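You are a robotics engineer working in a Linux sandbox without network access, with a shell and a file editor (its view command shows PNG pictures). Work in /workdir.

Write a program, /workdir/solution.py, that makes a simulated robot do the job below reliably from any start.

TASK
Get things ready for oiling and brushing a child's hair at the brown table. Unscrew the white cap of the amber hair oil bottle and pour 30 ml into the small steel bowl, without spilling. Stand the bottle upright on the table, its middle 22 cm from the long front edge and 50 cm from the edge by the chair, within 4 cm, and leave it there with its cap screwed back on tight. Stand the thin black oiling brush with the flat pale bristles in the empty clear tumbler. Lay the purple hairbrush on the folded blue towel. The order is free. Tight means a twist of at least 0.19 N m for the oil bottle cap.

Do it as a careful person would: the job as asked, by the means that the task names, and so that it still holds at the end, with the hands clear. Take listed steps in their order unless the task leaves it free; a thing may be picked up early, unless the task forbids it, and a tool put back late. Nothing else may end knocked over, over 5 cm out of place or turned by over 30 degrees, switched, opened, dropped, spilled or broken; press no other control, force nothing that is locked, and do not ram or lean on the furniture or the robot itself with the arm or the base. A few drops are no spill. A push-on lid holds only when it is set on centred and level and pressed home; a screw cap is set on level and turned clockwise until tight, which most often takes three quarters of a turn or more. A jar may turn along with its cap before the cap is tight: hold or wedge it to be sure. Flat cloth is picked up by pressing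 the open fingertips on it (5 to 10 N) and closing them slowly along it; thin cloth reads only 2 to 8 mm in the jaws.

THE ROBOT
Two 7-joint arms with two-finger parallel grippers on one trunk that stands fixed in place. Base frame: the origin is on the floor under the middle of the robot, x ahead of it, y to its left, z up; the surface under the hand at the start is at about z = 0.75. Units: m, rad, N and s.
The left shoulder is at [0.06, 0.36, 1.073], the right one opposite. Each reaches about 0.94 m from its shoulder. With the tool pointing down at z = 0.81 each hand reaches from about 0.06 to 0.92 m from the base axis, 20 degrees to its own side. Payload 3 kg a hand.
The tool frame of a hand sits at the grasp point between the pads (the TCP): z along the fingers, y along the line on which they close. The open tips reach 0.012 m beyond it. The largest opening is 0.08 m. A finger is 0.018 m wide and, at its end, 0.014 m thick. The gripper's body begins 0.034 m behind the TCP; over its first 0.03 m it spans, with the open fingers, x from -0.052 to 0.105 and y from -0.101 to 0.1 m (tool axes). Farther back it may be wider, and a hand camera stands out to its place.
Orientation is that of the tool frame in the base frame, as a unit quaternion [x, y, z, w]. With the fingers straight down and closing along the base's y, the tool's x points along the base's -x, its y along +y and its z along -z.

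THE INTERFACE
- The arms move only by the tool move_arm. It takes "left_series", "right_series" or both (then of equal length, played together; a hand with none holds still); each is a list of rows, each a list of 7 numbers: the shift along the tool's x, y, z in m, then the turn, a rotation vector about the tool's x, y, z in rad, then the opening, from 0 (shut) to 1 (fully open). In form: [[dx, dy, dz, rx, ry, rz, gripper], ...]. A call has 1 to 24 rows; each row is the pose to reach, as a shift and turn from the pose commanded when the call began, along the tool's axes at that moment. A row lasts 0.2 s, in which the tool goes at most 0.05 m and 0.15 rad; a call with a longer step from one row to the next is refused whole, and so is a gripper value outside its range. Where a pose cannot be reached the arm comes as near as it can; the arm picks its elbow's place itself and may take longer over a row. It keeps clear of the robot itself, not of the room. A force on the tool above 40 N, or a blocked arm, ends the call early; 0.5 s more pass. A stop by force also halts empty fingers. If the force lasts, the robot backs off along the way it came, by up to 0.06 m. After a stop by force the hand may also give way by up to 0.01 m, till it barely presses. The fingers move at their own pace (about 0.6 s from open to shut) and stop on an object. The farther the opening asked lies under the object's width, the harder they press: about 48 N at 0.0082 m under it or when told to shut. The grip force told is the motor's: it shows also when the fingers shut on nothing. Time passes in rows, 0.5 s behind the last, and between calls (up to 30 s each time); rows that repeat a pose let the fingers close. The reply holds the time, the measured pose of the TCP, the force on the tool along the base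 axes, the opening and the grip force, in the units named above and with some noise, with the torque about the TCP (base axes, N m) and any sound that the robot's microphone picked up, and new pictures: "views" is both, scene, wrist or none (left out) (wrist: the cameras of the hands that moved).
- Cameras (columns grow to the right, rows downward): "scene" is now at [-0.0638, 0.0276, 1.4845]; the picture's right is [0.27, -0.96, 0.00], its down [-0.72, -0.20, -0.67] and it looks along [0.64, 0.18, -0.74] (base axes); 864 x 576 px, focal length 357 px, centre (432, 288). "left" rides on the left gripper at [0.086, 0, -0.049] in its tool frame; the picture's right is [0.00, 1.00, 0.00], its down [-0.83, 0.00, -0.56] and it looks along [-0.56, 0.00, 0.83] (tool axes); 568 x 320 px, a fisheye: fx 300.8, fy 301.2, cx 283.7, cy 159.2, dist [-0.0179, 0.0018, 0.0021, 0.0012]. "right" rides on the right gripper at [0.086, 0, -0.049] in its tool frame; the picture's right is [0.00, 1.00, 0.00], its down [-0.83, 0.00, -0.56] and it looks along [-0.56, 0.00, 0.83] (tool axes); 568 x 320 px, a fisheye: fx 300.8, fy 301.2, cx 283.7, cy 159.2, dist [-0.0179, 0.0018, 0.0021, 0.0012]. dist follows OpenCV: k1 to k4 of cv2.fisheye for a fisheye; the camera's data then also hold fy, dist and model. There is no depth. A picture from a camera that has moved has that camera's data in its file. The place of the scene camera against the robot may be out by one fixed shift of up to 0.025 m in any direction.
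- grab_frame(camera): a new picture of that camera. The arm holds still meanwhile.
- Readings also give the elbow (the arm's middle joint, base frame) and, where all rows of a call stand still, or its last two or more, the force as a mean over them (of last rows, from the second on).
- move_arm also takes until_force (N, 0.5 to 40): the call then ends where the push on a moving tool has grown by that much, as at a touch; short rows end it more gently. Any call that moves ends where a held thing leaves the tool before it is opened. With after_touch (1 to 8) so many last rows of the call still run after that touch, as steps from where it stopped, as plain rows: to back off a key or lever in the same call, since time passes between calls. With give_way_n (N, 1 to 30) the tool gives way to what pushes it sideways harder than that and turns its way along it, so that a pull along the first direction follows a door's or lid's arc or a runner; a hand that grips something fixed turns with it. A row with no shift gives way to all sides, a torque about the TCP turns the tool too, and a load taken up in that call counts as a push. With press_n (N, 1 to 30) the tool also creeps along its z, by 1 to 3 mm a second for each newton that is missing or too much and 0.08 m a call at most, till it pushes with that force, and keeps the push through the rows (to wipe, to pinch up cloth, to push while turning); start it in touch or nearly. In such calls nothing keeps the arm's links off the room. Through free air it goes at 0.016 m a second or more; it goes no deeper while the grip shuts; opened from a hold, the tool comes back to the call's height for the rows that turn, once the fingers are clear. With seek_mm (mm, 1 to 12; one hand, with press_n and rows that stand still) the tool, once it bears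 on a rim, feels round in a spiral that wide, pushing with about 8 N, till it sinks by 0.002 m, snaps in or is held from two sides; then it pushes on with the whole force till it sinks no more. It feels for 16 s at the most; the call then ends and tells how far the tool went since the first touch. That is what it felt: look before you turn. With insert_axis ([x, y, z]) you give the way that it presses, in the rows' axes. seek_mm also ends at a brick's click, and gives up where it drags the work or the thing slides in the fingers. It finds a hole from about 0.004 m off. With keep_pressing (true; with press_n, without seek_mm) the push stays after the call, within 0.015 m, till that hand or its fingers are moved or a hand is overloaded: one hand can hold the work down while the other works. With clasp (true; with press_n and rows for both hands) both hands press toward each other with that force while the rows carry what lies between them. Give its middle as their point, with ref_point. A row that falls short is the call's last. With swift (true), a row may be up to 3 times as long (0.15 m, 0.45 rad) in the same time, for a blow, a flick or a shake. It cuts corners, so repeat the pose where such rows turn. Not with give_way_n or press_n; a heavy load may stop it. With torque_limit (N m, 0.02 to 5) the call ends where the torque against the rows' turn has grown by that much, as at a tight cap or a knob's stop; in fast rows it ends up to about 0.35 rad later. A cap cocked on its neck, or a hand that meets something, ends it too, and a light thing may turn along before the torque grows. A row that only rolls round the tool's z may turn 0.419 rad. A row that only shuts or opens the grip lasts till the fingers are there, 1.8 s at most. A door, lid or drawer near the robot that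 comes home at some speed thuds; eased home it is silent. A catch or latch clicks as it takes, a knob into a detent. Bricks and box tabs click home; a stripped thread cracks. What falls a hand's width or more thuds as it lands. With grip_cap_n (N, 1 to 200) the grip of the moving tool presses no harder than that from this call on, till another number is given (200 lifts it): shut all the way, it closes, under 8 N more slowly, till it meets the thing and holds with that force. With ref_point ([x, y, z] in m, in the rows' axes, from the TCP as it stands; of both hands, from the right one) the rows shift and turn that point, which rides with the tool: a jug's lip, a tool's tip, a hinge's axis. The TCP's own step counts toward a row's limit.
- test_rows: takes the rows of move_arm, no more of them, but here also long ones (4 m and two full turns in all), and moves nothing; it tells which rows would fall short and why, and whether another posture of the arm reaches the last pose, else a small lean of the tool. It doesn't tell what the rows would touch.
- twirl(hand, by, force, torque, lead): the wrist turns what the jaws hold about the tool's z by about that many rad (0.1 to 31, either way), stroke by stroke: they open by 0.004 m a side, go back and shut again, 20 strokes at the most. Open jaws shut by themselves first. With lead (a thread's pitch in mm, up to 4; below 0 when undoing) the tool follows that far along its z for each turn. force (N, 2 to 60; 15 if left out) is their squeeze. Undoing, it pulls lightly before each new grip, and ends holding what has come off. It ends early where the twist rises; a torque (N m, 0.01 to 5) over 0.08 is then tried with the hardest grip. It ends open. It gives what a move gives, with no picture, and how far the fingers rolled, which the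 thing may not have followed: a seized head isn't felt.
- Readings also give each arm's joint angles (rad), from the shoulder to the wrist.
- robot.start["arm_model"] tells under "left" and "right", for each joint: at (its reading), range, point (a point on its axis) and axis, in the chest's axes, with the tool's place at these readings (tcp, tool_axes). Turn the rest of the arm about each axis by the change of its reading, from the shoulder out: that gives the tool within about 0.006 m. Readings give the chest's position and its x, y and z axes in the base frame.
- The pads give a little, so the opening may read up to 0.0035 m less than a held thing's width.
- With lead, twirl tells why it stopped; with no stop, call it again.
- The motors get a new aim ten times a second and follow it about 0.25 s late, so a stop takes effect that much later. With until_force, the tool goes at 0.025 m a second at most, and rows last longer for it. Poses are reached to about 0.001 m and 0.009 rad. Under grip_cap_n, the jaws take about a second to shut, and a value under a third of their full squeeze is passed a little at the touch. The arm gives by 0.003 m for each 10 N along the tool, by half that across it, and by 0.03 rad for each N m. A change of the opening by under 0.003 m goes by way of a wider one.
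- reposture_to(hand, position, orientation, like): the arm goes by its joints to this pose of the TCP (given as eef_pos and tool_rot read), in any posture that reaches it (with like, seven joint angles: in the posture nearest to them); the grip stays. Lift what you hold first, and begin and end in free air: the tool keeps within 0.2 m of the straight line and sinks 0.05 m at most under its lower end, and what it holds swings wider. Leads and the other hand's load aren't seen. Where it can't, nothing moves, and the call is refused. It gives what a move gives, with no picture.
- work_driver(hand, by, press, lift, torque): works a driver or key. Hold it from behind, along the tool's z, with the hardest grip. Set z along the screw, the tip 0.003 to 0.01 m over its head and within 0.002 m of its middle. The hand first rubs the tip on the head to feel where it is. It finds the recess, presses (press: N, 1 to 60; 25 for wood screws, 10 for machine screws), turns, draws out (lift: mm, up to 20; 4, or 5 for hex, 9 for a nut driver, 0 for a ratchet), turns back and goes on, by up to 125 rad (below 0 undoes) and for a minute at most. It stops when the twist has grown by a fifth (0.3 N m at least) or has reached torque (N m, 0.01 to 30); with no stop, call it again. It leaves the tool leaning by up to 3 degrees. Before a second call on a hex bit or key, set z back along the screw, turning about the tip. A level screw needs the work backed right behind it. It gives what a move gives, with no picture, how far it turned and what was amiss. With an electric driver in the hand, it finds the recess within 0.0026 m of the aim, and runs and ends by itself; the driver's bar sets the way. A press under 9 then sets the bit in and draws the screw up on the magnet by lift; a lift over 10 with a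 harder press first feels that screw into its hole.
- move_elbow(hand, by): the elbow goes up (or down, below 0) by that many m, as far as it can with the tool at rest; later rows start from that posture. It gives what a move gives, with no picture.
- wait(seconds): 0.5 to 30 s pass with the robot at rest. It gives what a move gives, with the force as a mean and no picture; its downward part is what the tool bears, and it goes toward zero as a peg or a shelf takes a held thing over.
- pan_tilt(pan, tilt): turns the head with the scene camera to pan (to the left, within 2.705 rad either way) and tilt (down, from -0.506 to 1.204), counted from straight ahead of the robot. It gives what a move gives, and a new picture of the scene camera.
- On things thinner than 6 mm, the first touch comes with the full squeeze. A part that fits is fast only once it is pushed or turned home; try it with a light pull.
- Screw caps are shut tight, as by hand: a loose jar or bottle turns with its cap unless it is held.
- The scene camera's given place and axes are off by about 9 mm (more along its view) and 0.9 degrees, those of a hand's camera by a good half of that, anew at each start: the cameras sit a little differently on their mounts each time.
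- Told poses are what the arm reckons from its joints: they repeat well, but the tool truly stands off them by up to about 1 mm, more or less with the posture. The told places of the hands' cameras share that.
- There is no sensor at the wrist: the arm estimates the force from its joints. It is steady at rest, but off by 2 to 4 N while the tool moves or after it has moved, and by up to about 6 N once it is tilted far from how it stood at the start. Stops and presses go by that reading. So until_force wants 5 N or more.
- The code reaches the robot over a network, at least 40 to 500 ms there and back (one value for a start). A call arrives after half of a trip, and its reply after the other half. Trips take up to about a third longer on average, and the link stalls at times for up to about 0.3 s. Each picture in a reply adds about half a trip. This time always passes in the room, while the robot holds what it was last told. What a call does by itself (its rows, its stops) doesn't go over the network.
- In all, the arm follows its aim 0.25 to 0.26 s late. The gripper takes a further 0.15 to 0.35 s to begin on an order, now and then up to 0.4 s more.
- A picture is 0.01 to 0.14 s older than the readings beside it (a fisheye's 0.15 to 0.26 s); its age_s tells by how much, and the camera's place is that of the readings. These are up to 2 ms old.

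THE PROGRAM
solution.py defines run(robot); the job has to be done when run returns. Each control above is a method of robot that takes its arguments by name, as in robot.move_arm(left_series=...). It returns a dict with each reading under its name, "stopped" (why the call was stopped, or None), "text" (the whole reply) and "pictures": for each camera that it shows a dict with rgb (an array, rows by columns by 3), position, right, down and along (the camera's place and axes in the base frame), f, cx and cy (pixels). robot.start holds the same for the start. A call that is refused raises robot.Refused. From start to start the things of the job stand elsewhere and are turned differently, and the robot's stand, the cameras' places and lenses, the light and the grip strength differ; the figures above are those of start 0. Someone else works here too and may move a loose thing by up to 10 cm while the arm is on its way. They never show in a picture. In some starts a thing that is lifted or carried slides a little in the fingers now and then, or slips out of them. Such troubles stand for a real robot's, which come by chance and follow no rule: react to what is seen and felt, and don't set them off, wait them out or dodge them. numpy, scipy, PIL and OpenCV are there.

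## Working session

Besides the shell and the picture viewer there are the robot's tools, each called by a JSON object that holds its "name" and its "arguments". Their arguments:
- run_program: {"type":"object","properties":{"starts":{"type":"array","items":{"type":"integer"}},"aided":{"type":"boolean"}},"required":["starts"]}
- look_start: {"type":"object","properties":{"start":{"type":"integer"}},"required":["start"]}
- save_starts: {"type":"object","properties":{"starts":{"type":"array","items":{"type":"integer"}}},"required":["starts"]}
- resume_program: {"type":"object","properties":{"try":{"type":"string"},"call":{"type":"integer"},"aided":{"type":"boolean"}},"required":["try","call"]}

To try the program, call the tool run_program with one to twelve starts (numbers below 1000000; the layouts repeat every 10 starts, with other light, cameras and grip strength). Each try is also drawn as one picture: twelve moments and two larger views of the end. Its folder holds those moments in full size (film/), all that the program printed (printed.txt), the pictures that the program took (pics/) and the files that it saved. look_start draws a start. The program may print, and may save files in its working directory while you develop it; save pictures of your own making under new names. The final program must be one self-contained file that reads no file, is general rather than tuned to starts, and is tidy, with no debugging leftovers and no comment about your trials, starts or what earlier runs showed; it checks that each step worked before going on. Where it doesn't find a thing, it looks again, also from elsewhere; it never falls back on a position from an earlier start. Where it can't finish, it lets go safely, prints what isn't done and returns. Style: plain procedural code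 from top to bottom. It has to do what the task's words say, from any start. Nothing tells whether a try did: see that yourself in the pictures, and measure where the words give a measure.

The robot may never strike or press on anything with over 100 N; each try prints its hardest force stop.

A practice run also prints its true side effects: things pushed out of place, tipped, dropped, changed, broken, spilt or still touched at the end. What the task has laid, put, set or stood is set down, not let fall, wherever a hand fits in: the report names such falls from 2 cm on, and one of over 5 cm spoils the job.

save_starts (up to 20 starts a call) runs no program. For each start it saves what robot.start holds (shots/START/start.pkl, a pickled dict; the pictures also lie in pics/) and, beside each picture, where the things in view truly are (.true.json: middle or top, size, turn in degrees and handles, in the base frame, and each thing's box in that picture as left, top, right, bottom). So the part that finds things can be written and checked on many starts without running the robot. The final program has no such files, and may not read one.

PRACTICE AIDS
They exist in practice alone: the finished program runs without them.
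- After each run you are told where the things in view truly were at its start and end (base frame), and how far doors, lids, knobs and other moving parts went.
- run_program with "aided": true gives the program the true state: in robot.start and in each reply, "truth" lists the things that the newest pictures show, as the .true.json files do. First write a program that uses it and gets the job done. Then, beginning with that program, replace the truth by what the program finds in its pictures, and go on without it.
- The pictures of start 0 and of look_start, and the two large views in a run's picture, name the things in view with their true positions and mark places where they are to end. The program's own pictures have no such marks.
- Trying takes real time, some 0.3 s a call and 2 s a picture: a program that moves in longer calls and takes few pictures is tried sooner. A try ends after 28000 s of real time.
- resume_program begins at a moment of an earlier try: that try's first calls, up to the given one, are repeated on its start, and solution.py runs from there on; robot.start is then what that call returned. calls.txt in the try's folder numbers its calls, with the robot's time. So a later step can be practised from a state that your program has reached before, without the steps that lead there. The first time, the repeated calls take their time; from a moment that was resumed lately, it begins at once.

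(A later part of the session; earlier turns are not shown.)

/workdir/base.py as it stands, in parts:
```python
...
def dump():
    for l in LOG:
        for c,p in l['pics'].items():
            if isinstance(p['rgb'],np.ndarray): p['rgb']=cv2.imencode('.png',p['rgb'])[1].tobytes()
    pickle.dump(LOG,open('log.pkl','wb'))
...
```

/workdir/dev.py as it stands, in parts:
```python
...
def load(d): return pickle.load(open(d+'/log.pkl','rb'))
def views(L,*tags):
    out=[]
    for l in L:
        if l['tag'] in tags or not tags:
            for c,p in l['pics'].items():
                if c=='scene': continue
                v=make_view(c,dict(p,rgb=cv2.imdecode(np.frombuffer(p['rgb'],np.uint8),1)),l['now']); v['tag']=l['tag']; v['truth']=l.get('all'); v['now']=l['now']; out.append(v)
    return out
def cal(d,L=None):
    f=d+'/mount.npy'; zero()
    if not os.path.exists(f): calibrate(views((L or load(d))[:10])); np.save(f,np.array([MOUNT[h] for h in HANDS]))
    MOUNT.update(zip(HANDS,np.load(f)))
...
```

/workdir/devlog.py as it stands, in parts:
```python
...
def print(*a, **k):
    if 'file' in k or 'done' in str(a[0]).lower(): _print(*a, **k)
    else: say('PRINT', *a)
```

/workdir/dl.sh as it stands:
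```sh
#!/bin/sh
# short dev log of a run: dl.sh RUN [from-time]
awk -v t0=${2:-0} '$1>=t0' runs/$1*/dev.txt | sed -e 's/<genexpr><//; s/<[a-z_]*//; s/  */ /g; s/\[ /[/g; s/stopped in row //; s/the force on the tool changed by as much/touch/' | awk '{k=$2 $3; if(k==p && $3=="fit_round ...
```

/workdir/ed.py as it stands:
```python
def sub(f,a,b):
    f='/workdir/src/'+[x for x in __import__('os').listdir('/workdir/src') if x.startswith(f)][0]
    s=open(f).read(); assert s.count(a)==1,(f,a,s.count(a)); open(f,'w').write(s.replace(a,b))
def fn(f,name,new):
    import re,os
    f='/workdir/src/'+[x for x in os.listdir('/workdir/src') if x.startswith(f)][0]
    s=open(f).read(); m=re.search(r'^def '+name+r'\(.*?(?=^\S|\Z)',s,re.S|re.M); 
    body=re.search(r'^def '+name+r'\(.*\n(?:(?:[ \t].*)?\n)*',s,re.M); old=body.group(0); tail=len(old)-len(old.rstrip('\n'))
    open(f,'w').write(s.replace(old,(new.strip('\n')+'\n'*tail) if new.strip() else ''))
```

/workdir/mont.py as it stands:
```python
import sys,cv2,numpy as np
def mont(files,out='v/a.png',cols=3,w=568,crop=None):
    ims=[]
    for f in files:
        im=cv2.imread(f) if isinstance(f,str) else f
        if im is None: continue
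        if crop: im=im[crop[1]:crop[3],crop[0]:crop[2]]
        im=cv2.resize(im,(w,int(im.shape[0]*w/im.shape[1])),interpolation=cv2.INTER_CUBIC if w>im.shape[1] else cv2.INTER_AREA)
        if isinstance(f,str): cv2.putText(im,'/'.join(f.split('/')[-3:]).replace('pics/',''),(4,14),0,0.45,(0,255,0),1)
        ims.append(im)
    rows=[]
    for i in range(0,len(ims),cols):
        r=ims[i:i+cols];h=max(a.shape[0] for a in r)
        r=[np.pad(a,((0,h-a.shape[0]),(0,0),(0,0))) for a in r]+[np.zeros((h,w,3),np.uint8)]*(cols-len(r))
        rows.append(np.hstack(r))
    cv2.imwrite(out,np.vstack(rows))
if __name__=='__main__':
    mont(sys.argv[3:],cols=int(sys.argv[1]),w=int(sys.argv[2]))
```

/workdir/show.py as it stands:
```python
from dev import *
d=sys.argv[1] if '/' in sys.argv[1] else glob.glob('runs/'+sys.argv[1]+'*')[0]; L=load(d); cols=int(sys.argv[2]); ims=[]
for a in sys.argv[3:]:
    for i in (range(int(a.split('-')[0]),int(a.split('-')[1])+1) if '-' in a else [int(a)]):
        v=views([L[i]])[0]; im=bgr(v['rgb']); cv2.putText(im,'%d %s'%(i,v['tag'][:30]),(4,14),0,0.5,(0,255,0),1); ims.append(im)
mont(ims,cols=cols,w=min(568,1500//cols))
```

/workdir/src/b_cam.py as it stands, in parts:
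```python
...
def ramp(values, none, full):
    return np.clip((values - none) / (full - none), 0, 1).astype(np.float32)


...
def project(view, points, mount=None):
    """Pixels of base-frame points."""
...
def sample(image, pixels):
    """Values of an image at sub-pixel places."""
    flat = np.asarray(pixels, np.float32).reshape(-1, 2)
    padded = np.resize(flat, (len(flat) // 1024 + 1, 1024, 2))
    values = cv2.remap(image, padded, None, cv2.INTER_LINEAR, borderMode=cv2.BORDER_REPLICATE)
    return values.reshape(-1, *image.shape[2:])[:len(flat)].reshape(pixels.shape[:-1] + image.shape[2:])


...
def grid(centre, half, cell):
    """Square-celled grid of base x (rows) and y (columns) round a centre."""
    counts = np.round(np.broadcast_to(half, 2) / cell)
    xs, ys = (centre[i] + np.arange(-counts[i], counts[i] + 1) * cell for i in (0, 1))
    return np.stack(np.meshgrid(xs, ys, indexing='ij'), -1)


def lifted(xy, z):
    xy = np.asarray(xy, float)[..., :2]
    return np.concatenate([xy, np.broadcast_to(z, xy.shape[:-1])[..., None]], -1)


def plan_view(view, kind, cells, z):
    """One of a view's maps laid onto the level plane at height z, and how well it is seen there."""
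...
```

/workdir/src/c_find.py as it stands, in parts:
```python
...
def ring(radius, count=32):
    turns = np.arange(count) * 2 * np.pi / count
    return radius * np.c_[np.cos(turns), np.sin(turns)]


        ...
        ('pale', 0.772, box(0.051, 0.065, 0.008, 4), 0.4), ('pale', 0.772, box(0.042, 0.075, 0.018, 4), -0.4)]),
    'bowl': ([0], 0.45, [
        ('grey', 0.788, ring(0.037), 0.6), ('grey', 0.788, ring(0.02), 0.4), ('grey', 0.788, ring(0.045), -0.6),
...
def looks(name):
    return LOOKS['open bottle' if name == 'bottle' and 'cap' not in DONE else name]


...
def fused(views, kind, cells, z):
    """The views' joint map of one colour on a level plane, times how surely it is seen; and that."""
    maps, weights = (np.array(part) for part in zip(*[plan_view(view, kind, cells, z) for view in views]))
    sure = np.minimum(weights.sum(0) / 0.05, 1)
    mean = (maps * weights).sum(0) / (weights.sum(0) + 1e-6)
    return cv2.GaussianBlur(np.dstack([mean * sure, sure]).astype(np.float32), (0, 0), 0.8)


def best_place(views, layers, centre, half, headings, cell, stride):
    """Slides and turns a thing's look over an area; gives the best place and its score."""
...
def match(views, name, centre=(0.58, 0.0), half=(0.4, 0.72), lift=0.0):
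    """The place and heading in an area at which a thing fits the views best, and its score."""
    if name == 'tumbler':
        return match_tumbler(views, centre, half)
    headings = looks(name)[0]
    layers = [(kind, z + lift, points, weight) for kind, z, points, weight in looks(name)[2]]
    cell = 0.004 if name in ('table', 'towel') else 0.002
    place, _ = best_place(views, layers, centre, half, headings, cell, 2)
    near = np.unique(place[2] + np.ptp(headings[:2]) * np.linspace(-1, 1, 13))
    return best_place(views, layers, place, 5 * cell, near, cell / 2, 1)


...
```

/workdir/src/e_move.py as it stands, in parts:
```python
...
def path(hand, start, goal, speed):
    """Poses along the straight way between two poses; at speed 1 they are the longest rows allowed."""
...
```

```bash
cd /workdir && W=170 ./dl.sh 031_start38 | grep -v read_oil | awk '$1>20 && $1<40 || $1>290 && $1<365' ; grep -E "find bowl|look_again bowl|the bowl [0-9]" runs/031_start38/dev.txt | cut -c1-120; for s in 33 46; do grep -E "oiling brush|set_grip" runs/031_start$s/dev.txt | awk '$1<220' | cut -c1-130; done; grep -n " test_rows" runs/031_start38/calls.txt | awk '$0~/ (30[0-9])\./' | head -12 | cut -c1-200
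```

```text
 32.4 #9 calibrate survey True {'left': array([-0.0005, -0.0014, 0.0036, -0.002 , 0.007 , 0.0009]), 'right': array([0.0017, 0.0036, -0.0069, -0.0127, -0.0007, 0.0003])} c
 32.4 #9 match find table [0.52 0.014 -0.3333] 0.75 
 32.4 #9 match find towel [0.408 0.28 68.3333] 0.72 
 32.4 #9 match find hairbrush [0.383 -0.01 283. ] 0.77 cpu 2.5
 32.4 #9 match find hairbrush [0.377 0.002 280. ] 0.31 cpu 2.4
 32.4 #9 match find hairbrush [0.376 0.015 282. ] 0.25 cpu 2.4
 32.4 #9 match find tumbler [0.717 0.161 0. ] 0.80 cpu 2.7
 32.4 #9 match find oiling brush [0.497 -0.327 67.5 ] 0.89 cpu 2.6
 32.4 #9 match find bowl [0.65 0.472 0. ] 0.48 
 32.4 #9 match find bottle [0.537 -0.007 0. ] 0.70 
 32.4 #9 choose choose_grasp the hairbrush ('left', -0.035, 180) of 8 
 300.2 STOP lower 21 (left hand): the force on the tool changed by as muc [] [0.5154, 0.0398, 0.7632] [0.4889, -0.3, 0.9473]
 300.2 #27 lower set_cap_down True z 0.7632 aim 0.7600 
 308.1 PRINT Trouble: there is no clear way to the bowl
 324.9 #29 fit_round fit_bottle [0.4909 -0.02 1.0336] tilt [0.2 0.3] q 0.68 
 327.3 PRINT Trouble: there is no clear way to the bowl
 336.9 #31 fit_round fit_bottle [0.4908 -0.02 1.0336] tilt [0.1 0.4] q 0.70 
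 339.4 PRINT Trouble: there is no clear way to the bowl
 339.4 TROUBLE there is no clear way to the bowl
 345.7 #31 choose way_to the cap (90, 90) of 76 
 352.1 #32 fit_loose_cap locate_cap 0.00 [0.515 0.04 0. ] None 
 352.1 PRINT Trouble: the cap is not to be made out
  32.4 #9 match <genexpr><find bowl [0.65  0.472 0.   ] 0.48  
 702.7 #66 match <genexpr><find bowl [0.647 0.475 0.   ] 0.49  
1047.3 #96 match <genexpr><find bowl [0.708 0.366 0.   ] 0.47  
1391.7 #126 match <genexpr><find bowl [0.652 0.47  0.   ] 0.49  
1737.5 #156 match <genexpr><find bowl [0.647 0.476 0.   ] 0.49  
2084.2 #186 match <genexpr><find bowl [ 0.334 -0.269  0.   ] 0.49  
2213.3 #193 choose set_up_pouring<pour_oil the bowl 105 of 6 
2223.2 #194 match <genexpr><look_again bowl [ 0.331 -0.268  0.   ] 0.74  
2228.9 #195 match <genexpr><look_again bowl [ 0.331 -0.266  0.   ] 0.71  
  27.8 #9 match <genexpr><find oiling brush [ 0.41   -0.309  34.1667] 0.81  cpu 2.8
  62.1 #11 set_grip take<pick_up left 0.00 -> 0.0246 40.7N 
  89.0 #14 choose choose_grasp<pick_up the oiling brush ('right', -0.06, 180) of 42 
  92.6 #15 match <genexpr><look_again oiling brush [ 0.41   -0.309  34.1667] 0.91  
  94.7 #16 match <genexpr><look_again oiling brush [ 0.41   -0.309  34.1667] 0.93  
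 105.5 #16 set_grip take<pick_up right 0.00 -> 0.0000 9.7N 
 106.7 #16 set_grip take<pick_up right 0.00 -> 0.0000 9.8N 
 108.6 PRINT Trouble: the oiling brush is not properly between the fingers
 108.6 TROUBLE the oiling brush is not properly between the fingers
 145.5 #26 match <genexpr><find oiling brush [ 0.446 -0.39  37.5  ] 0.88  cpu 3.2
 175.9 #30 set_grip take<grip_top left 0.00 -> 0.0239 41.1N 
 190.3 #30 set_grip pass_bottle<serve_oil right 0.00 -> 0.0421 40.0N 
 208.7 #32 set_grip take<grip_top left 0.00 -> 0.0239 40.8N 
  26.7 #9 match <genexpr><find oiling brush [  0.512   -0.377  350.8333] 0.85  cpu 2.6
  62.5 #11 set_grip take<pick_up left 0.00 -> 0.0262 38.0N 
 100.1 #15 choose choose_grasp<pick_up the oiling brush ('right', -0.06, 180) of 42 
 103.3 #16 match <genexpr><look_again oiling brush [  0.513  -0.378 350.   ] 0.93  
 105.8 #17 match <genexpr><look_again oiling brush [  0.514   -0.378  350.8333] 0.96  
 115.7 #17 set_grip take<pick_up right 0.00 -> 0.0129 6.7N 
 117.0 #17 set_grip take<pick_up right 0.00 -> 0.0126 18.7N 
 138.9 #17 choose choose_grasp<pick_up the oiling brush ('left', -0.06, 180) of 21 
 143.7 #18 match <genexpr><look_again oiling brush [ 0.495 -0.06   0.   ] 0.96  
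 145.9 #19 match <genexpr><look_again oiling brush [ 0.496 -0.06   0.   ] 0.95  
 155.9 #19 set_grip take<pick_up left 0.00 -> 0.0000 4.4N 
 157.1 #19 set_grip take<pick_up left 0.00 -> 0.0000 3.6N 
 158.8 PRINT Trouble: the oiling brush is not properly between the fingers
 158.8 TROUBLE the oiling brush is not properly between the fingers
 196.2 #29 match <genexpr><find oiling brush [ 0.464  -0.145  -0.8333] 0.71  cpu 2.7
129:129 304.0 s test_rows
132:132 308.4 s test_rows
133:133 308.8 s test_rows
```

```bash
cd /workdir && python3 show.py 031_start38 3 0-9
```

```text
(no output)
```

View /workdir/v/a.png

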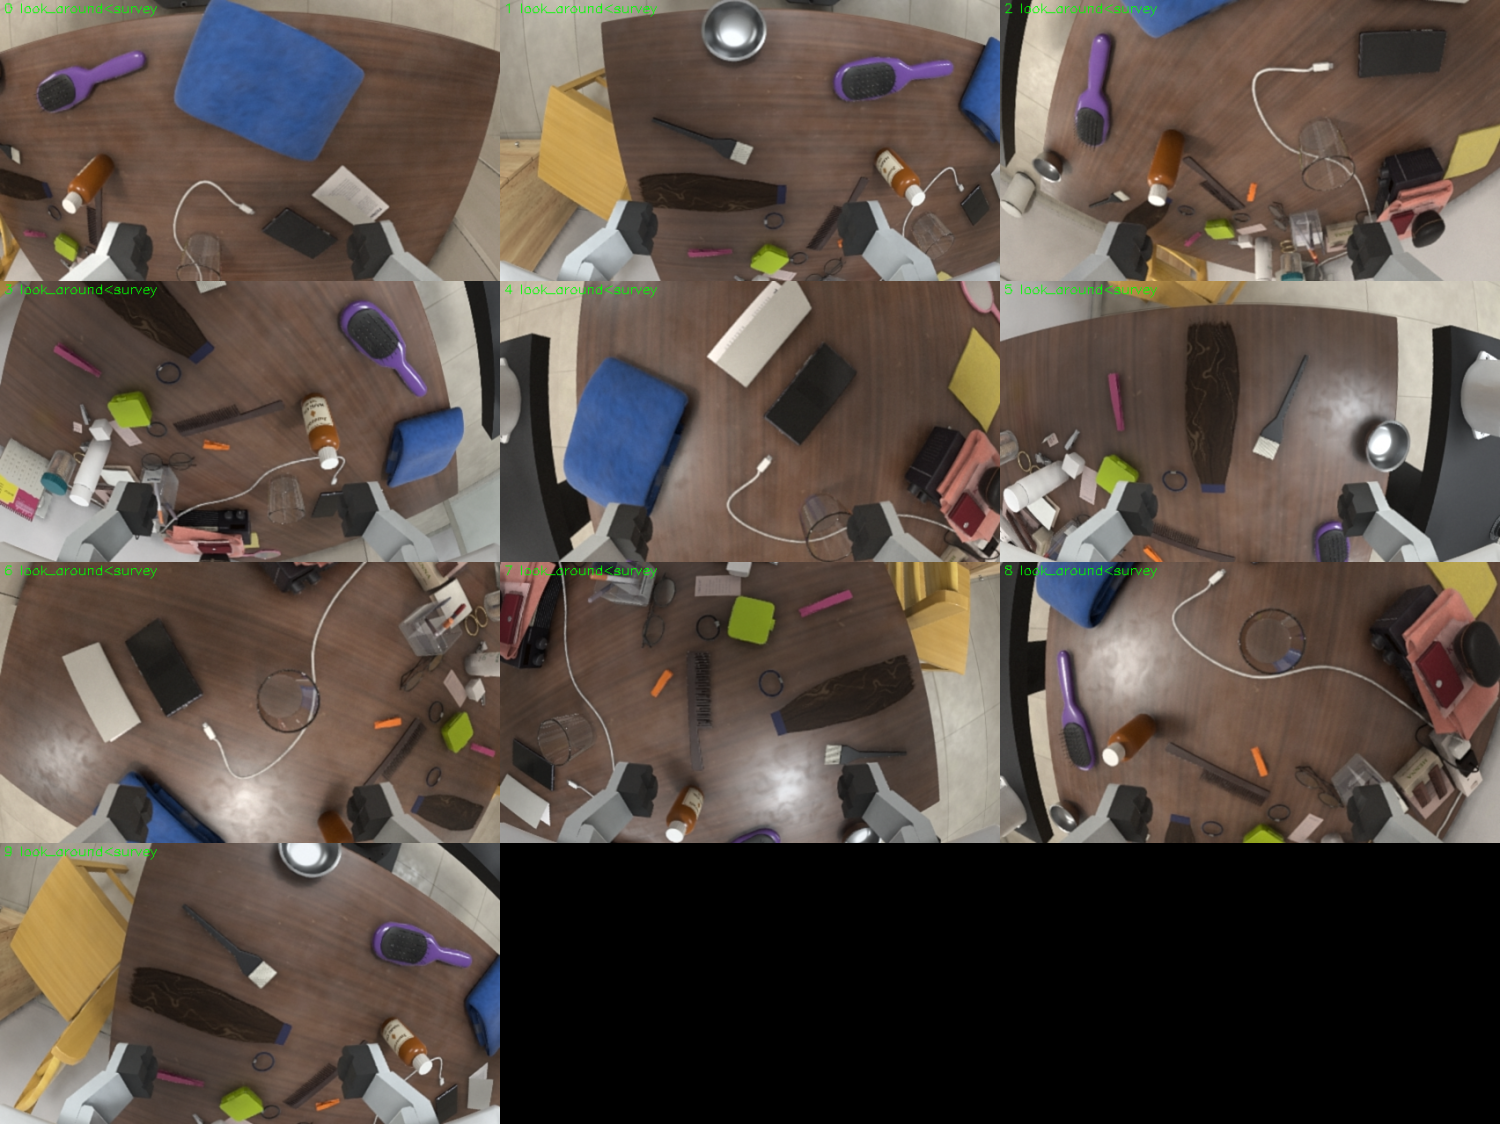

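```bash
cd /workdir && cat > sv.py <<'E'
from dev import *
import json
def truth(s):
    T={}
    for f in glob.glob(f'/workdir/shots/{s%10}/pics/*.true.json'):
        d=json.load(open(f))
        for t in (d if isinstance(d,list) else d.get('things',d.get('truth',[]))): T[t['name']]=t
    return T
NM={'towel':'folded hand towel','bottle':'hair oil bottle','bowl':'steel oil bowl'}
def runs():
    seen={}
    for d in sorted(glob.glob('/workdir/runs/0[1-9]*_start*')):
        if os.path.exists(d+'/log.pkl') and os.path.exists(d+'/dev.txt') and '#9 calibrate' in open(d+'/dev.txt').read(): seen[int(d.split('start')[1])]=d
    return sorted(seen.items())
def first(d):
    f=d+'/first.pkl'
    if not os.path.exists(f): pickle.dump(load(d)[:10],open(f,'wb'))
    L=pickle.load(open(f,'rb')); cal(d,L); return views(L)
def margin(V,name,c):
    t=match(V,name,c,0.012)
    keep=[v['hidden'].copy() for v in V]
    R={'bowl':.05,'bottle':.03,'tumbler':.05,'oiling brush':.09,'hairbrush':.12}[name]
    for v in V:
        pts=np.concatenate([lifted(c[:2]+ring(R),z) for z in (0.75,{'bottle':.88,'tumbler':.85}.get(name,.79))])
        px=project(v,pts)
        if np.abs(px).max()<2000: cv2.fillConvexPoly(v['hidden'],cv2.convexHull(px.astype(np.int32)),1.0)
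    f=match(V,name)
    for v,k in zip(V,keep): v['hidden']=k
    return t,f
if __name__=='__main__':
    names=sys.argv[1].split(','); part=int(sys.argv[2]); 
    for s,d in runs()[part::2]:
        V=first(d); T=truth(s); out=[]
        for n in names:
            c=np.array(T[NM.get(n,n)]['centre']); t,f=margin(V,n,c)
            out.append('%s %.2f/%.2f(%.2f,%.2f)'%(n[:3],t[1],f[1],*f[0][:2]))
        print(s,*out,flush=True)
E
export OMP_NUM_THREADS=1; (timeout 570 python3 sv.py "bowl,bottle,tumbler,oiling brush" 0 > v/m0.txt 2>&1 &); timeout 560 python3 sv.py "bowl,bottle,tumbler,oiling brush" 1 > v/m1.txt 2>&1; sleep 10; sort -n v/m0.txt v/m1.txt
```

```text
0 bow 0.67/0.48(0.69,0.47) bot 0.23/0.17(0.92,0.14) tum 0.81/0.28(0.39,-0.20) oil 0.84/0.26(0.97,-0.20)
1 bow 0.81/0.49(0.65,0.47) bot 0.26/0.15(0.99,0.21) tum 0.81/0.28(0.50,-0.32) oil 0.80/0.28(0.96,-0.04)
2 bow 0.67/0.53(0.38,-0.12) bot 0.28/0.15(0.98,0.17) tum 0.91/0.24(0.38,-0.24) oil 0.81/0.23(0.72,0.37)
3 bow 0.81/0.50(0.43,-0.12) bot 0.34/0.17(0.78,-0.10) tum 0.88/0.33(0.53,-0.16) oil 0.78/0.29(0.73,0.24)
4 bow 0.87/0.41(0.39,0.11) bot 0.32/0.16(0.84,0.34) tum 0.92/0.29(0.49,-0.13) oil 0.83/0.24(0.80,-0.67)
5 bow 0.75/0.50(0.65,0.43) bot 0.26/0.14(0.28,0.13) tum 0.84/0.36(0.47,-0.17) oil 0.89/0.24(0.72,0.37)
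6 bow 0.92/0.47(0.70,0.47) bot 0.29/0.16(0.90,0.18) tum 0.82/0.34(0.49,-0.23) oil 0.81/0.25(0.77,0.42)
7 bow 0.81/0.52(0.38,-0.12) bot 0.29/0.16(0.98,0.17) tum 0.83/0.27(0.37,-0.26) oil 0.85/0.24(0.72,0.37)
8 bow 0.52/0.48(0.40,-0.08) bot 0.24/0.15(0.84,0.31) tum 0.79/0.24(0.33,-0.28) oil 0.91/0.26(0.72,0.42)
9 bow 0.85/0.51(0.70,0.51) bot 0.30/0.17(0.86,0.34) tum 0.80/0.22(0.45,0.10) oil 0.73/0.25(0.98,-0.15)
10 bow 0.84/0.46(0.69,0.48) bot 0.27/0.15(0.90,0.16) tum 0.74/0.28(0.47,-0.19) oil 0.82/0.29(0.73,0.29)
11 bow 0.67/0.48(0.65,0.47) bot 0.25/0.15(0.84,0.31) tum 0.84/0.26(0.49,-0.33) oil 0.82/0.30(0.68,0.29)
16 bow 0.87/0.45(0.70,0.47) bot 0.32/0.17(0.92,0.14) tum 0.91/0.33(0.49,-0.23) oil 0.67/0.24(0.77,0.42)
19 bow 0.80/0.42(0.70,0.52) bot 0.29/0.17(0.85,0.33) tum 0.77/0.23(0.52,-0.12) oil 0.78/0.28(0.89,-0.55)
20 bow 0.75/0.46(0.69,0.47) bot 0.24/0.16(0.88,0.20) tum 0.84/0.27(0.47,-0.19) oil 0.83/0.29(0.73,0.29)
21 bow 0.93/0.44(0.65,0.48) bot 0.27/0.16(0.29,0.14) tum 0.85/0.28(0.49,-0.33) oil 0.76/0.26(0.72,0.42)
22 bow 0.65/0.52(0.38,-0.12) bot 0.25/0.15(0.98,0.18) tum 0.88/0.25(0.38,-0.25) oil 0.81/0.31(0.68,0.24)
23 bow 0.75/0.50(0.43,-0.12) bot 0.36/0.16(0.78,-0.10) tum 0.88/0.33(0.53,-0.16) oil 0.78/0.29(0.73,0.24)
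27 bow 0.78/0.53(0.38,-0.12) bot 0.28/0.15(0.98,0.18) tum 0.88/0.25(0.36,-0.25) oil 0.88/0.31(0.68,0.24)
28 bow 0.52/0.48(0.65,0.47) bot 0.30/0.16(0.26,-0.09) tum 0.84/0.22(0.33,-0.28) oil 0.90/0.26(0.96,-0.04)
30 bow 0.75/0.48(0.76,0.37) bot 0.24/0.16(0.90,0.16) tum 0.73/0.28(0.47,-0.19) oil 0.86/0.26(0.77,0.42)
31 bow 0.70/0.49(0.65,0.47) bot 0.27/0.14(0.85,0.31) tum 0.86/0.25(0.50,-0.32) oil 0.82/0.28(0.90,-0.09)
32 bow 0.69/0.54(0.38,-0.12) bot 0.25/0.16(0.74,-0.10) tum 0.89/0.24(0.37,-0.24) oil 0.83/0.31(0.68,0.24)
33 bow 0.81/0.52(0.43,-0.12) bot 0.40/0.16(0.76,-0.11) tum 0.83/0.33(0.53,-0.16) oil 0.81/0.29(0.73,0.24)
34 bow 0.84/0.47(0.65,0.53) bot 0.24/0.15(0.92,0.16) tum 0.75/0.25(0.49,-0.13) oil 0.84/0.29(0.68,0.34)
35 bow 0.87/0.52(0.38,-0.12) bot 0.29/0.15(0.26,-0.08) tum 0.83/0.35(0.48,-0.17) oil 0.84/0.26(0.72,0.37)
36 bow 0.91/0.44(0.70,0.47) bot 0.30/0.16(0.91,0.16) tum 0.87/0.38(0.49,-0.23) oil 0.79/0.25(0.77,0.42)
37 bow 0.55/0.51(0.65,0.43) bot 0.19/0.15(0.98,0.19) tum 0.83/0.22(0.37,-0.26) oil 0.87/0.31(0.68,0.24)
38 bow 0.41/0.48(0.65,0.47) bot 0.26/0.15(0.98,0.21) tum 0.80/0.24(0.33,-0.28) oil 0.89/0.27(0.95,-0.04)
39 bow 0.85/0.51(0.70,0.51) bot 0.30/0.17(0.85,0.33) tum 0.80/0.24(0.45,0.10) oil 0.71/0.29(0.73,0.34)
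41 bow 0.84/0.48(0.65,0.47) bot 0.25/0.15(0.83,0.31) tum 0.90/0.24(0.42,0.10) oil 0.82/0.27(0.97,-0.06)
42 bow 0.90/0.51(0.38,-0.12) bot 0.27/0.16(0.98,0.17) tum 0.89/0.26(0.38,-0.24) oil 0.78/0.31(0.68,0.24)
43 bow 0.81/0.52(0.43,-0.12) bot 0.41/0.17(0.79,-0.10) tum 0.91/0.33(0.53,-0.16) oil 0.79/0.31(0.73,0.24)
44 bow 0.81/0.49(0.71,0.42) bot 0.26/0.17(0.30,-0.30) tum 0.92/0.28(0.49,-0.13) oil 0.83/0.25(0.72,0.47)
46 bow 0.87/0.45(0.70,0.48) bot 0.21/0.16(0.92,0.14) tum 0.89/0.32(0.49,-0.23) oil 0.85/0.26(0.77,0.42)
48 bow 0.72/0.49(0.65,0.47) bot 0.26/0.14(0.28,0.13) tum 0.82/0.24(0.33,-0.28) oil 0.80/0.25(0.97,-0.06)
```

```bash
cd /workdir && cat > t72.py <<'E'
from sv import *
ims=[]
R=dict(runs())
for s in (38,37,28,0,22,3,11,46):
    V=first(R[s]); c=np.array(truth(s)['steel oil bowl']['centre']); cells=grid(c,0.06,0.0008); row=[]
    for v in V:
        w=plan_view(v,'light',cells,0.788)[1]
        row.append((w.mean(),bgr(sample(v['rgb'],project(v,lifted(cells,0.788)))*(0.3+0.7*(w>0)[...,None]))))
    for w,im in sorted(row,key=lambda r:-r[0])[:4]:
        cv2.putText(im,'%d %.2f'%(s,w),(2,12),0,0.4,(0,255,0),1); ims.append(im)
mont(ims,cols=8,w=170)
E
python3 t72.py
```

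```text
(no output)
```

View /workdir/v/a.png

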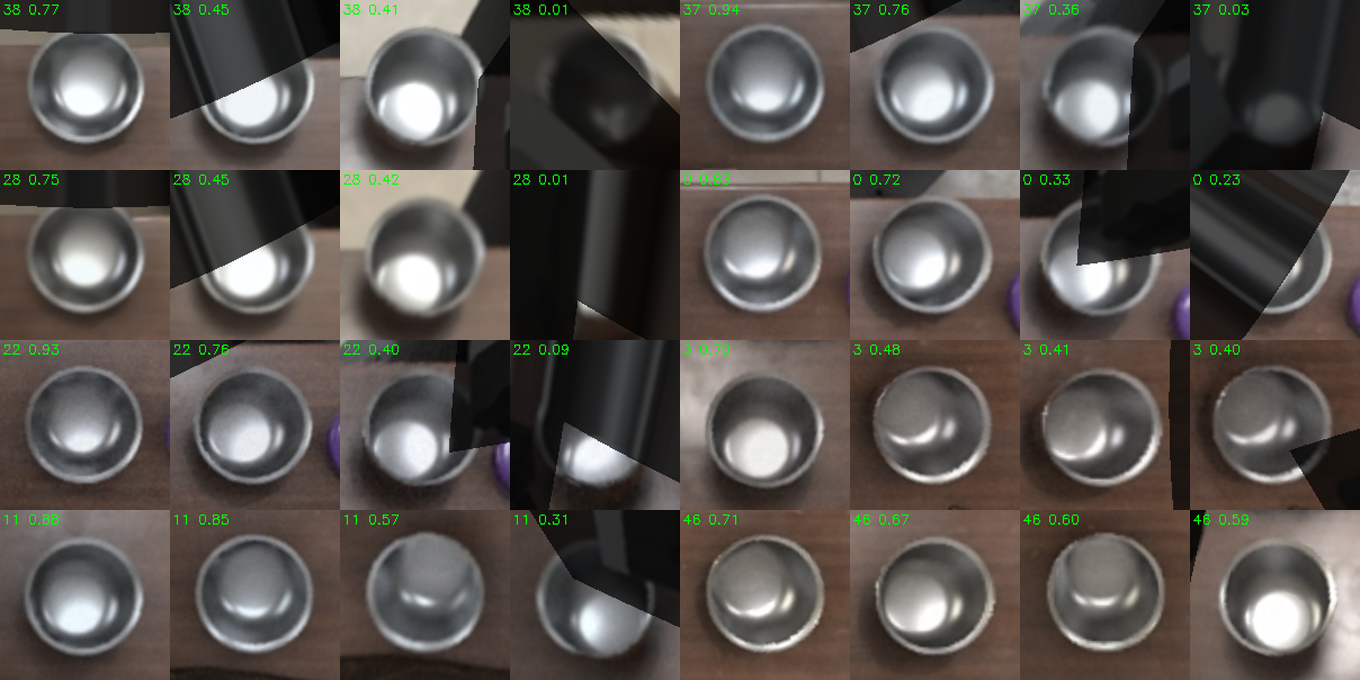

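```bash
cd /workdir && cat > t73.py <<'E'
from sv import *
def rim(views, centre, half, z=0.788, size=40, sign=-1, lo=0.02, hi=0.15, off=3.4):
    cell=0.001
    cells = grid(centre, np.asarray(half) + 0.045, cell)
    scores = []
    for view in views:
        light, weight = plan_view(view, 'light', cells, z)
        light = sign*cv2.GaussianBlur(light, (0, 0), 0.8)
        score = np.zeros_like(light)
        for way in ring(1.0, 36)[:18]:
            r, c = np.round(off * way).astype(int)
            beside = np.minimum(np.roll(light, (r, c), (0, 1)), np.roll(light, (-r, -c), (0, 1)))
            line = cv2.dilate(ramp(beside - light, lo, hi) * (weight > 0.1), np.ones((3, 3)))
            r, c = np.round(size * way).astype(int)
            score += np.roll(line, (r, c), (0, 1)) + np.roll(line, (-r, -c), (0, 1))
        scores.append(cv2.dilate(score / 36, np.ones((3, 3))))
    joint = cv2.GaussianBlur(np.sort(scores, axis=0)[-2:].mean(0), (0, 0), 1.0)
    g=fused(views,'grey',cells,z)
    disc=np.zeros((71,71),np.float32); cv2.circle(disc,(35,35),35,1,-1); g=cv2.filter2D(g,-1,disc/disc.sum()); grey=g[...,0]/(g[...,1]+.05)
    return cells,joint,grey
part=int(sys.argv[1])
for s,d in runs()[part::2]:
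    V=first(d); c=np.array(truth(s)['steel oil bowl']['centre'])
    cells,j,g=rim(V,(0.58,0),(0.4,0.72)); dist=np.linalg.norm(cells-c[:2],axis=2); o=[]
    for J in (j,j*g):
        t=np.unravel_index((J*(dist<.01)).argmax(),J.shape); f=np.unravel_index((J*(dist>.02)).argmax(),J.shape)
        o.append('%.2f e%.0f/%.2f(%.2f,%.2f)'%(J[t],dist[t]*1000,J[f],*cells[f]))
    for l in load(d):
        if l['tag'].startswith('look_again<set_up'):
            cells,j,g=rim(views([l]),c,0.14); dist=np.linalg.norm(cells-c[:2],axis=2); J=j*g
            t=np.unravel_index((J*(dist<.01)).argmax(),J.shape); f=np.unravel_index((J*(dist>.02)).argmax(),J.shape)
            o.append('| %.2f %.2f e%.0f/%.2f'%(j[t],J[t],dist[t]*1000,J[f]))
    print(s,*o[:4],flush=True)
E
export OMP_NUM_THREADS=1; (timeout 570 python3 t73.py 0 > v/m0.txt 2>&1 &); timeout 560 python3 t73.py 1 > v/m1.txt 2>&1; sleep 10; sort -n v/m0.txt v/m1.txt
```

```text
0 0.89 e3/0.32(0.67,0.17) 0.84 e3/0.15(0.72,0.33) | 0.82 0.78 e2/0.17 | 0.65 0.62 e4/0.19
1 0.93 e1/0.30(0.59,0.18) 0.88 e1/0.17(0.92,-0.04) | 0.78 0.75 e2/0.11 | 0.79 0.75 e3/0.12
2 0.85 e1/0.30(0.59,0.14) 0.81 e1/0.14(0.92,-0.09) | 0.84 0.80 e2/0.18 | 0.73 0.69 e4/0.19
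3 0.75 e3/0.32(0.67,0.13) 0.71 e3/0.17(0.72,0.28) | 0.83 0.79 e2/0.12 | 0.76 0.72 e3/0.11
4 0.74 e2/0.31(0.62,0.22) 0.70 e2/0.13(0.39,0.12) | 0.79 0.72 e1/0.10 | 0.58 0.48 e2/0.08
5 0.79 e2/0.29(0.59,0.14) 0.75 e2/0.17(0.92,-0.09) | 0.79 0.75 e3/0.16 | 0.65 0.60 e5/0.19
6 0.87 e3/0.32(0.67,0.18) 0.83 e3/0.16(0.38,-0.21) | 0.80 0.76 e1/0.11 | 0.73 0.70 e3/0.10
7 0.82 e0/0.29(0.59,0.14) 0.78 e0/0.16(0.39,-0.13) | 0.82 0.78 e2/0.11 | 0.61 0.59 e4/0.11
8 0.67 e1/0.30(0.59,0.18) 0.64 e1/0.17(0.92,-0.04) | 0.64 0.61 e2/0.14 | 0.55 0.53 e4/0.14
9 0.63 e4/0.32(0.64,0.23) 0.59 e4/0.15(0.41,0.11) | 0.81 0.77 e1/0.11 | 0.45 0.42 e3/0.09
10 0.89 e3/0.32(0.67,0.18) 0.85 e3/0.14(0.72,0.33) | 0.80 0.76 e4/0.16 | 0.61 0.58 e6/0.17
11 0.92 e1/0.30(0.59,0.18) 0.88 e1/0.15(0.92,-0.05) | 0.82 0.78 e2/0.11 | 0.57 0.53 e4/0.12
16 0.86 e2/0.32(0.67,0.18) 0.79 e2/0.16(0.13,0.21) | 0.89 0.85 e3/0.14 | 0.76 0.72 e4/0.10
19 0.64 e5/0.32(0.67,0.22) 0.61 e5/0.13(0.97,0.00) | 0.78 0.72 e4/0.10 | 0.53 0.48 e6/0.10
20 0.85 e2/0.33(0.67,0.18) 0.81 e2/0.14(0.72,0.33) | 0.81 0.78 e3/0.15 | 0.64 0.61 e5/0.16
21 0.88 e1/0.31(0.59,0.18) 0.83 e1/0.16(0.92,-0.05) | 0.84 0.80 e2/0.12 | 0.70 0.67 e4/0.13
22 0.88 e1/0.30(0.59,0.14) 0.84 e1/0.16(0.35,-0.24) | 0.85 0.81 e1/0.17 | 0.70 0.66 e4/0.17
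23 0.77 e2/0.31(0.67,0.13) 0.73 e2/0.16(0.44,-0.13) | 0.80 0.76 e2/0.11 | 0.62 0.59 e4/0.11
27 0.84 e1/0.30(0.59,0.14) 0.80 e1/0.18(0.34,-0.26) | 0.86 0.82 e2/0.11 | 0.76 0.71 e3/0.10
28 0.62 e1/0.31(0.59,0.18) 0.59 e1/0.14(0.92,-0.04) | 0.60 0.57 e3/0.14 | 0.46 0.42 e5/0.12
30 0.94 e2/0.32(0.67,0.18) 0.89 e2/0.17(0.13,0.21) | 0.79 0.75 e3/0.17 | 0.64 0.61 e5/0.17
31 0.97 e1/0.30(0.59,0.18) 0.92 e1/0.15(0.47,-0.32) | 0.81 0.77 e2/0.11 | 0.76 0.70 e4/0.12
32 0.87 e2/0.30(0.59,0.14) 0.83 e2/0.17(0.92,-0.09) | 0.86 0.82 e3/0.17 | 0.76 0.72 e5/0.17
33 0.74 e2/0.32(0.67,0.13) 0.71 e2/0.15(0.42,-0.14) | 0.76 0.73 e1/0.11 | 0.65 0.60 e4/0.09
34 0.76 e3/0.30(0.59,0.23) 0.72 e3/0.14(0.92,0.00) | 0.74 0.70 e3/0.11 | 0.64 0.59 e4/0.09
35 0.81 e1/0.30(0.59,0.14) 0.77 e1/0.16(0.39,-0.13) | 0.75 0.72 e2/0.16 | 0.57 0.54 e4/0.19
36 0.83 e2/0.32(0.67,0.18) 0.79 e2/0.17(0.13,0.21) | 0.76 0.72 e1/0.11 | 0.79 0.72 e3/0.10
37 0.85 e2/0.29(0.59,0.14) 0.81 e2/0.18(0.34,-0.26) | 0.79 0.76 e4/0.11 | 0.64 0.61 e5/0.10
38 0.64 e1/0.30(0.59,0.18) 0.61 e1/0.16(0.92,-0.04) | 0.60 0.58 e3/0.13 | 0.49 0.46 e5/0.12
39 0.64 e5/0.33(0.67,0.22) 0.60 e5/0.14(0.41,0.11) | 0.82 0.78 e3/0.11 | 0.63 0.56 e4/0.09
41 0.91 e3/0.30(0.59,0.18) 0.86 e3/0.15(0.92,-0.05) | 0.86 0.82 e2/0.13 | 0.72 0.67 e4/0.13
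42 0.88 e1/0.30(0.59,0.14) 0.84 e1/0.14(0.37,-0.12) | 0.82 0.78 e4/0.17 | 0.55 0.52 e5/0.17
43 0.76 e3/0.33(0.67,0.13) 0.72 e3/0.16(0.14,0.16) | 0.78 0.74 e1/0.11 | 0.71 0.67 e3/0.09
44 0.71 e3/0.32(0.59,0.23) 0.68 e3/0.18(0.39,0.12) | 0.83 0.79 e1/0.11 | 0.71 0.67 e3/0.10
46 0.89 e1/0.32(0.67,0.18) 0.85 e1/0.20(0.38,-0.21) | 0.82 0.77 e4/0.15 | 0.73 0.69 e5/0.13
48 0.60 e1/0.30(0.59,0.18) 0.56 e1/0.12(0.92,-0.04) | 0.63 0.60 e2/0.12 | 0.58 0.54 e4/0.13
```

```bash
cd /workdir && python3 - <<'E'
from ed import *
fn('c','match','''
def match_look(views, name, centre, half, lift):
    headings = looks(name)[0]
    layers = [(kind, z + lift, points, weight) for kind, z, points, weight in looks(name)[2]]
    cell = 0.004 if name in ('table', 'towel') else 0.002
    place, _ = best_place(views, layers, centre, half, headings, cell, 2)
    near = np.unique(place[2] + np.ptp(headings[:2]) * np.linspace(-1, 1, 13))
    return best_place(views, layers, place, 5 * cell, near, cell / 2, 1)
''')
fn('c','match_tumbler','''
def match_rim(views, centre, half, height, radius, shade):
    """Looks for a rim that shows from above as a thin ring, dark (shade -1) or bright (1)."""
    cell = 0.001
    cells = grid(centre, np.asarray(half) + 0.045, cell)
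    scores = []
    for view in views:
        light, weight = plan_view(view, 'light', cells, height)
        light = shade * cv2.GaussianBlur(light, (0, 0), 0.8)
        score = np.zeros_like(light)
        for way in ring(1.0, 36)[:18]:
            r, c = np.round(3.4 * way).astype(int)
            beside = np.maximum(np.roll(light, (r, c), (0, 1)), np.roll(light, (-r, -c), (0, 1)))
            line = cv2.dilate(ramp(light - beside, 0.02, 0.15) * (weight > 0.1), np.ones((3, 3)))
            r, c = np.round(radius / cell * way).astype(int)
            score += np.roll(line, (r, c), (0, 1)) + np.roll(line, (-r, -c), (0, 1))
        scores.append(cv2.dilate(score / 36, np.ones((3, 3))))
    joint = cv2.GaussianBlur(np.sort(scores, axis=0)[-2:].mean(0), (0, 0), 1.0)
    best = np.unravel_index(joint.argmax(), joint.shape)
    return np.r_[cells[best], 0.0], joint[best]


def match(views, name, centre=(0.58, 0.0), half=(0.4, 0.72), lift=0.0):
    """The place and heading in an area at which a thing fits the views best, and its score."""
    if name == 'tumbler':
        return match_rim(views, centre, half, 0.842, 0.039, -1)
    if name == 'bowl':
        centre, rim_score = match_rim(views, centre, half, 0.788, 0.04, 1)
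        place, score = match_look(views, name, centre, 0.0, lift)
        return place, (score + rim_score) / 2
    return match_look(views, name, centre, half, lift)
''')
sub('c',"'bowl': ([0], 0.45, [","'bowl': ([0], 0.4, [")
E
sed -i "s/^def truth/DONE.add('cap')\ndef truth/; s/'hairbrush':.12}/'hairbrush':.12,'towel':.15}/" sv.py
cat > t74.py <<'E'
from sv import *
for s,d in runs()[int(sys.argv[1])::2]:
    V=first(d); T=truth(s); o=[]
    for n in ('bowl','bottle','tumbler','hairbrush'):
        c=np.array(T[NM.get(n,n)]['centre']); t,f=margin(V,n,c); o.append('%s %.2f e%.0f/%.2f'%(n[:3],t[1],1000*np.linalg.norm(t[0][:2]-c[:2]),f[1]))
    k=0
    for l in load(d):
        for tag,n in (('look_again<set_up','bowl'),('look_again<watch','tumbler'),('look_again<carry_oil','tumbler')):
            if l['tag'].startswith(tag) and k<4:
                c=np.array(T[NM.get(n,n)]['centre']); p,sc=match(views([l]),n,c,0.14); o.append('|%s %.2f e%.0f'%(n[0],sc,1000*np.linalg.norm(p[:2]-c[:2]))); k+=1
    print(s,*o,flush=True)
E
export OMP_NUM_THREADS=1; (timeout 575 python3 t74.py 0 > v/m0.txt 2>&1 &); timeout 565 python3 t74.py 1 > v/m1.txt 2>&1; sleep 10; sort -n v/m0.txt v/m1.txt
```

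```text
0 bow 0.78 e2/0.18 bot 0.73 e2/0.49 tum 0.81 e1/0.28 hai 0.73 e2/0.27 |t 0.78 e2 |t 0.76 e2 |b 0.86 e1 |b 0.77 e2
1 bow 0.87 e1/0.19 bot 0.72 e0/0.40 tum 0.81 e4/0.28 hai 0.78 e2/0.26 |t 0.84 e4 |t 0.76 e6 |b 0.87 e1 |b 0.88 e2
2 bow 0.76 e1/0.21 bot 0.76 e1/0.40 tum 0.91 e1/0.24 hai 0.77 e1/0.24 |t 0.94 e0 |t 0.77 e1 |b 0.92 e1 |b 0.86 e3
3 bow 0.78 e1/0.18 bot 0.74 e2/0.47 tum 0.88 e3/0.33 hai 0.75 e2/0.24 |t 0.90 e1 |t 0.77 e2 |b 0.91 e1 |b 0.87 e3
4 bow 0.81 e1/0.17 bot 0.80 e1/0.44 tum 0.92 e1/0.29 hai 0.76 e3/0.19 |t 0.86 e1 |t 0.75 e1 |b 0.87 e2 |b 0.72 e4
5 bow 0.77 e1/0.20 bot 0.73 e2/0.40 tum 0.84 e5/0.36 hai 0.74 e3/0.25 |t 0.81 e5 |t 0.73 e5 |b 0.89 e2 |b 0.80 e4
6 bow 0.90 e2/0.19 bot 0.74 e1/0.49 tum 0.82 e1/0.34 hai 0.81 e2/0.19 |b 0.90 e1 |b 0.86 e2
7 bow 0.81 e1/0.18 bot 0.75 e1/0.39 tum 0.83 e2/0.27 hai 0.77 e0/0.23 |t 0.90 e1 |t 0.75 e2 |b 0.88 e1 |b 0.79 e2
8 bow 0.60 e3/0.19 bot 0.67 e1/0.40 tum 0.79 e0/0.24 hai 0.72 e2/0.27 |t 0.93 e1 |t 0.73 e2 |b 0.68 e2 |b 0.63 e3
9 bow 0.74 e2/0.19 bot 0.65 e1/0.50 tum 0.80 e1/0.22 hai 0.79 e2/0.20 |b 0.90 e1 |b 0.71 e3
10 bow 0.87 e2/0.19 bot 0.76 e2/0.47 tum 0.74 e1/0.28 hai 0.69 e2/0.22 |b 0.86 e2 |b 0.76 e5 |t 0.90 e1 |t 0.85 e2
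11 bow 0.80 e0/0.19 bot 0.71 e1/0.46 tum 0.84 e4/0.26 hai 0.76 e4/0.27 |t 0.80 e2 |t 0.69 e3 |b 0.90 e1 |b 0.76 e3
16 bow 0.87 e1/0.19 bot 0.77 e1/0.44 tum 0.91 e1/0.33 hai 0.79 e1/0.19 |t 0.90 e2 |t 0.77 e2 |b 0.94 e1 |b 0.88 e4
19 bow 0.72 e2/0.19 bot 0.66 e1/0.49 tum 0.77 e2/0.23 hai 0.74 e3/0.23 |t 0.87 e1 |t 0.71 e1 |b 0.87 e3 |b 0.72 e6
20 bow 0.80 e1/0.19 bot 0.73 e1/0.48 tum 0.84 e1/0.27 hai 0.74 e3/0.25 |t 0.92 e2 |t 0.77 e3 |b 0.88 e2 |b 0.78 e4
21 bow 0.91 e1/0.19 bot 0.71 e2/0.39 tum 0.85 e2/0.28 hai 0.77 e3/0.21 |t 0.84 e3 |t 0.82 e4 |b 0.84 e1 |b 0.72 e1
22 bow 0.77 e1/0.21 bot 0.74 e1/0.39 tum 0.88 e0/0.25 hai 0.79 e1/0.29 |t 0.89 e1 |t 0.76 e1 |b 0.93 e1 |b 0.84 e2
23 bow 0.76 e1/0.18 bot 0.78 e3/0.45 tum 0.88 e3/0.33 hai 0.71 e2/0.26 |t 0.89 e3 |t 0.76 e5 |b 0.90 e2 |b 0.81 e3
27 bow 0.81 e1/0.20 bot 0.77 e2/0.43 tum 0.88 e1/0.25 hai 0.76 e2/0.25 |t 0.95 e2 |t 0.76 e2 |b 0.93 e1 |b 0.86 e3
28 bow 0.57 e3/0.19 bot 0.75 e0/0.41 tum 0.84 e1/0.27 hai 0.70 e3/0.21 |t 0.94 e1 |t 0.74 e2 |b 0.68 e3 |b 0.58 e5
30 bow 0.85 e1/0.19 bot 0.73 e1/0.49 tum 0.73 e1/0.28 hai 0.72 e2/0.25 |t 0.84 e1 |t 0.75 e3 |b 0.86 e2 |b 0.77 e4
31 bow 0.83 e1/0.19 bot 0.72 e0/0.42 tum 0.86 e4/0.25 hai 0.78 e2/0.27 |t 0.84 e3 |t 0.76 e4 |b 0.90 e1 |b 0.86 e3
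32 bow 0.78 e0/0.20 bot 0.73 e1/0.43 tum 0.89 e1/0.24 hai 0.73 e3/0.25 |t 0.92 e1 |t 0.84 e3 |b 0.92 e2 |b 0.87 e4
33 bow 0.78 e1/0.18 bot 0.83 e2/0.50 tum 0.83 e2/0.33 hai 0.74 e1/0.24 |b 0.88 e1 |b 0.79 e4 |t 0.89 e1 |t 0.74 e3
34 bow 0.80 e0/0.18 bot 0.71 e1/0.42 tum 0.75 e2/0.25 hai 0.74 e3/0.23 |b 0.86 e3 |b 0.78 e4 |t 0.94 e1 |t 0.78 e1
35 bow 0.84 e1/0.20 bot 0.75 e2/0.40 tum 0.83 e4/0.35 hai 0.77 e1/0.22 |t 0.84 e2 |t 0.72 e4 |b 0.87 e1 |b 0.77 e2
36 bow 0.87 e1/0.19 bot 0.75 e0/0.49 tum 0.87 e1/0.38 hai 0.76 e2/0.19 |t 0.95 e1 |t 0.77 e0 |b 0.87 e2 |b 0.87 e4
37 bow 0.70 e3/0.20 bot 0.65 e1/0.47 tum 0.83 e3/0.22 hai 0.68 e2/0.29 |t 0.90 e3 |t 0.70 e3 |b 0.89 e3 |b 0.81 e5
38 bow 0.52 e4/0.19 bot 0.70 e0/0.40 tum 0.80 e1/0.24 hai 0.77 e1/0.24 |t 0.91 e0 |t 0.74 e1 |b 0.67 e2 |b 0.60 e4
39 bow 0.75 e2/0.19 bot 0.66 e0/0.49 tum 0.80 e1/0.24 hai 0.72 e4/0.21 |t 0.70 e2 |t 0.63 e3 |b 0.91 e2 |b 0.78 e4
41 bow 0.87 e2/0.19 bot 0.71 e2/0.43 tum 0.90 e2/0.25 hai 0.78 e5/0.29 |t 0.92 e3 |t 0.79 e4 |b 0.93 e1 |b 0.84 e1
42 bow 0.89 e1/0.20 bot 0.75 e1/0.40 tum 0.89 e1/0.26 hai 0.75 e1/0.22 |t 0.96 e1 |t 0.77 e1 |b 0.91 e2 |b 0.76 e5
43 bow 0.78 e2/0.19 bot 0.82 e2/0.49 tum 0.91 e1/0.33 hai 0.73 e1/0.21 |t 0.89 e1 |t 0.78 e2 |b 0.89 e0 |b 0.85 e2
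44 bow 0.76 e1/0.19 bot 0.72 e1/0.47 tum 0.92 e1/0.28 hai 0.75 e4/0.25 |t 0.90 e1 |t 0.78 e1 |b 0.91 e1 |b 0.85 e3
46 bow 0.88 e0/0.20 bot 0.63 e0/0.48 tum 0.89 e1/0.32 hai 0.80 e1/0.21 |b 0.82 e3 |b 0.74 e3 |t 0.97 e1 |t 0.80 e1
48 bow 0.66 e2/0.19 bot 0.72 e1/0.40 tum 0.82 e1/0.24 hai 0.71 e1/0.24 |t 0.92 e1 |t 0.75 e1 |b 0.69 e3 |b 0.65 e4
```

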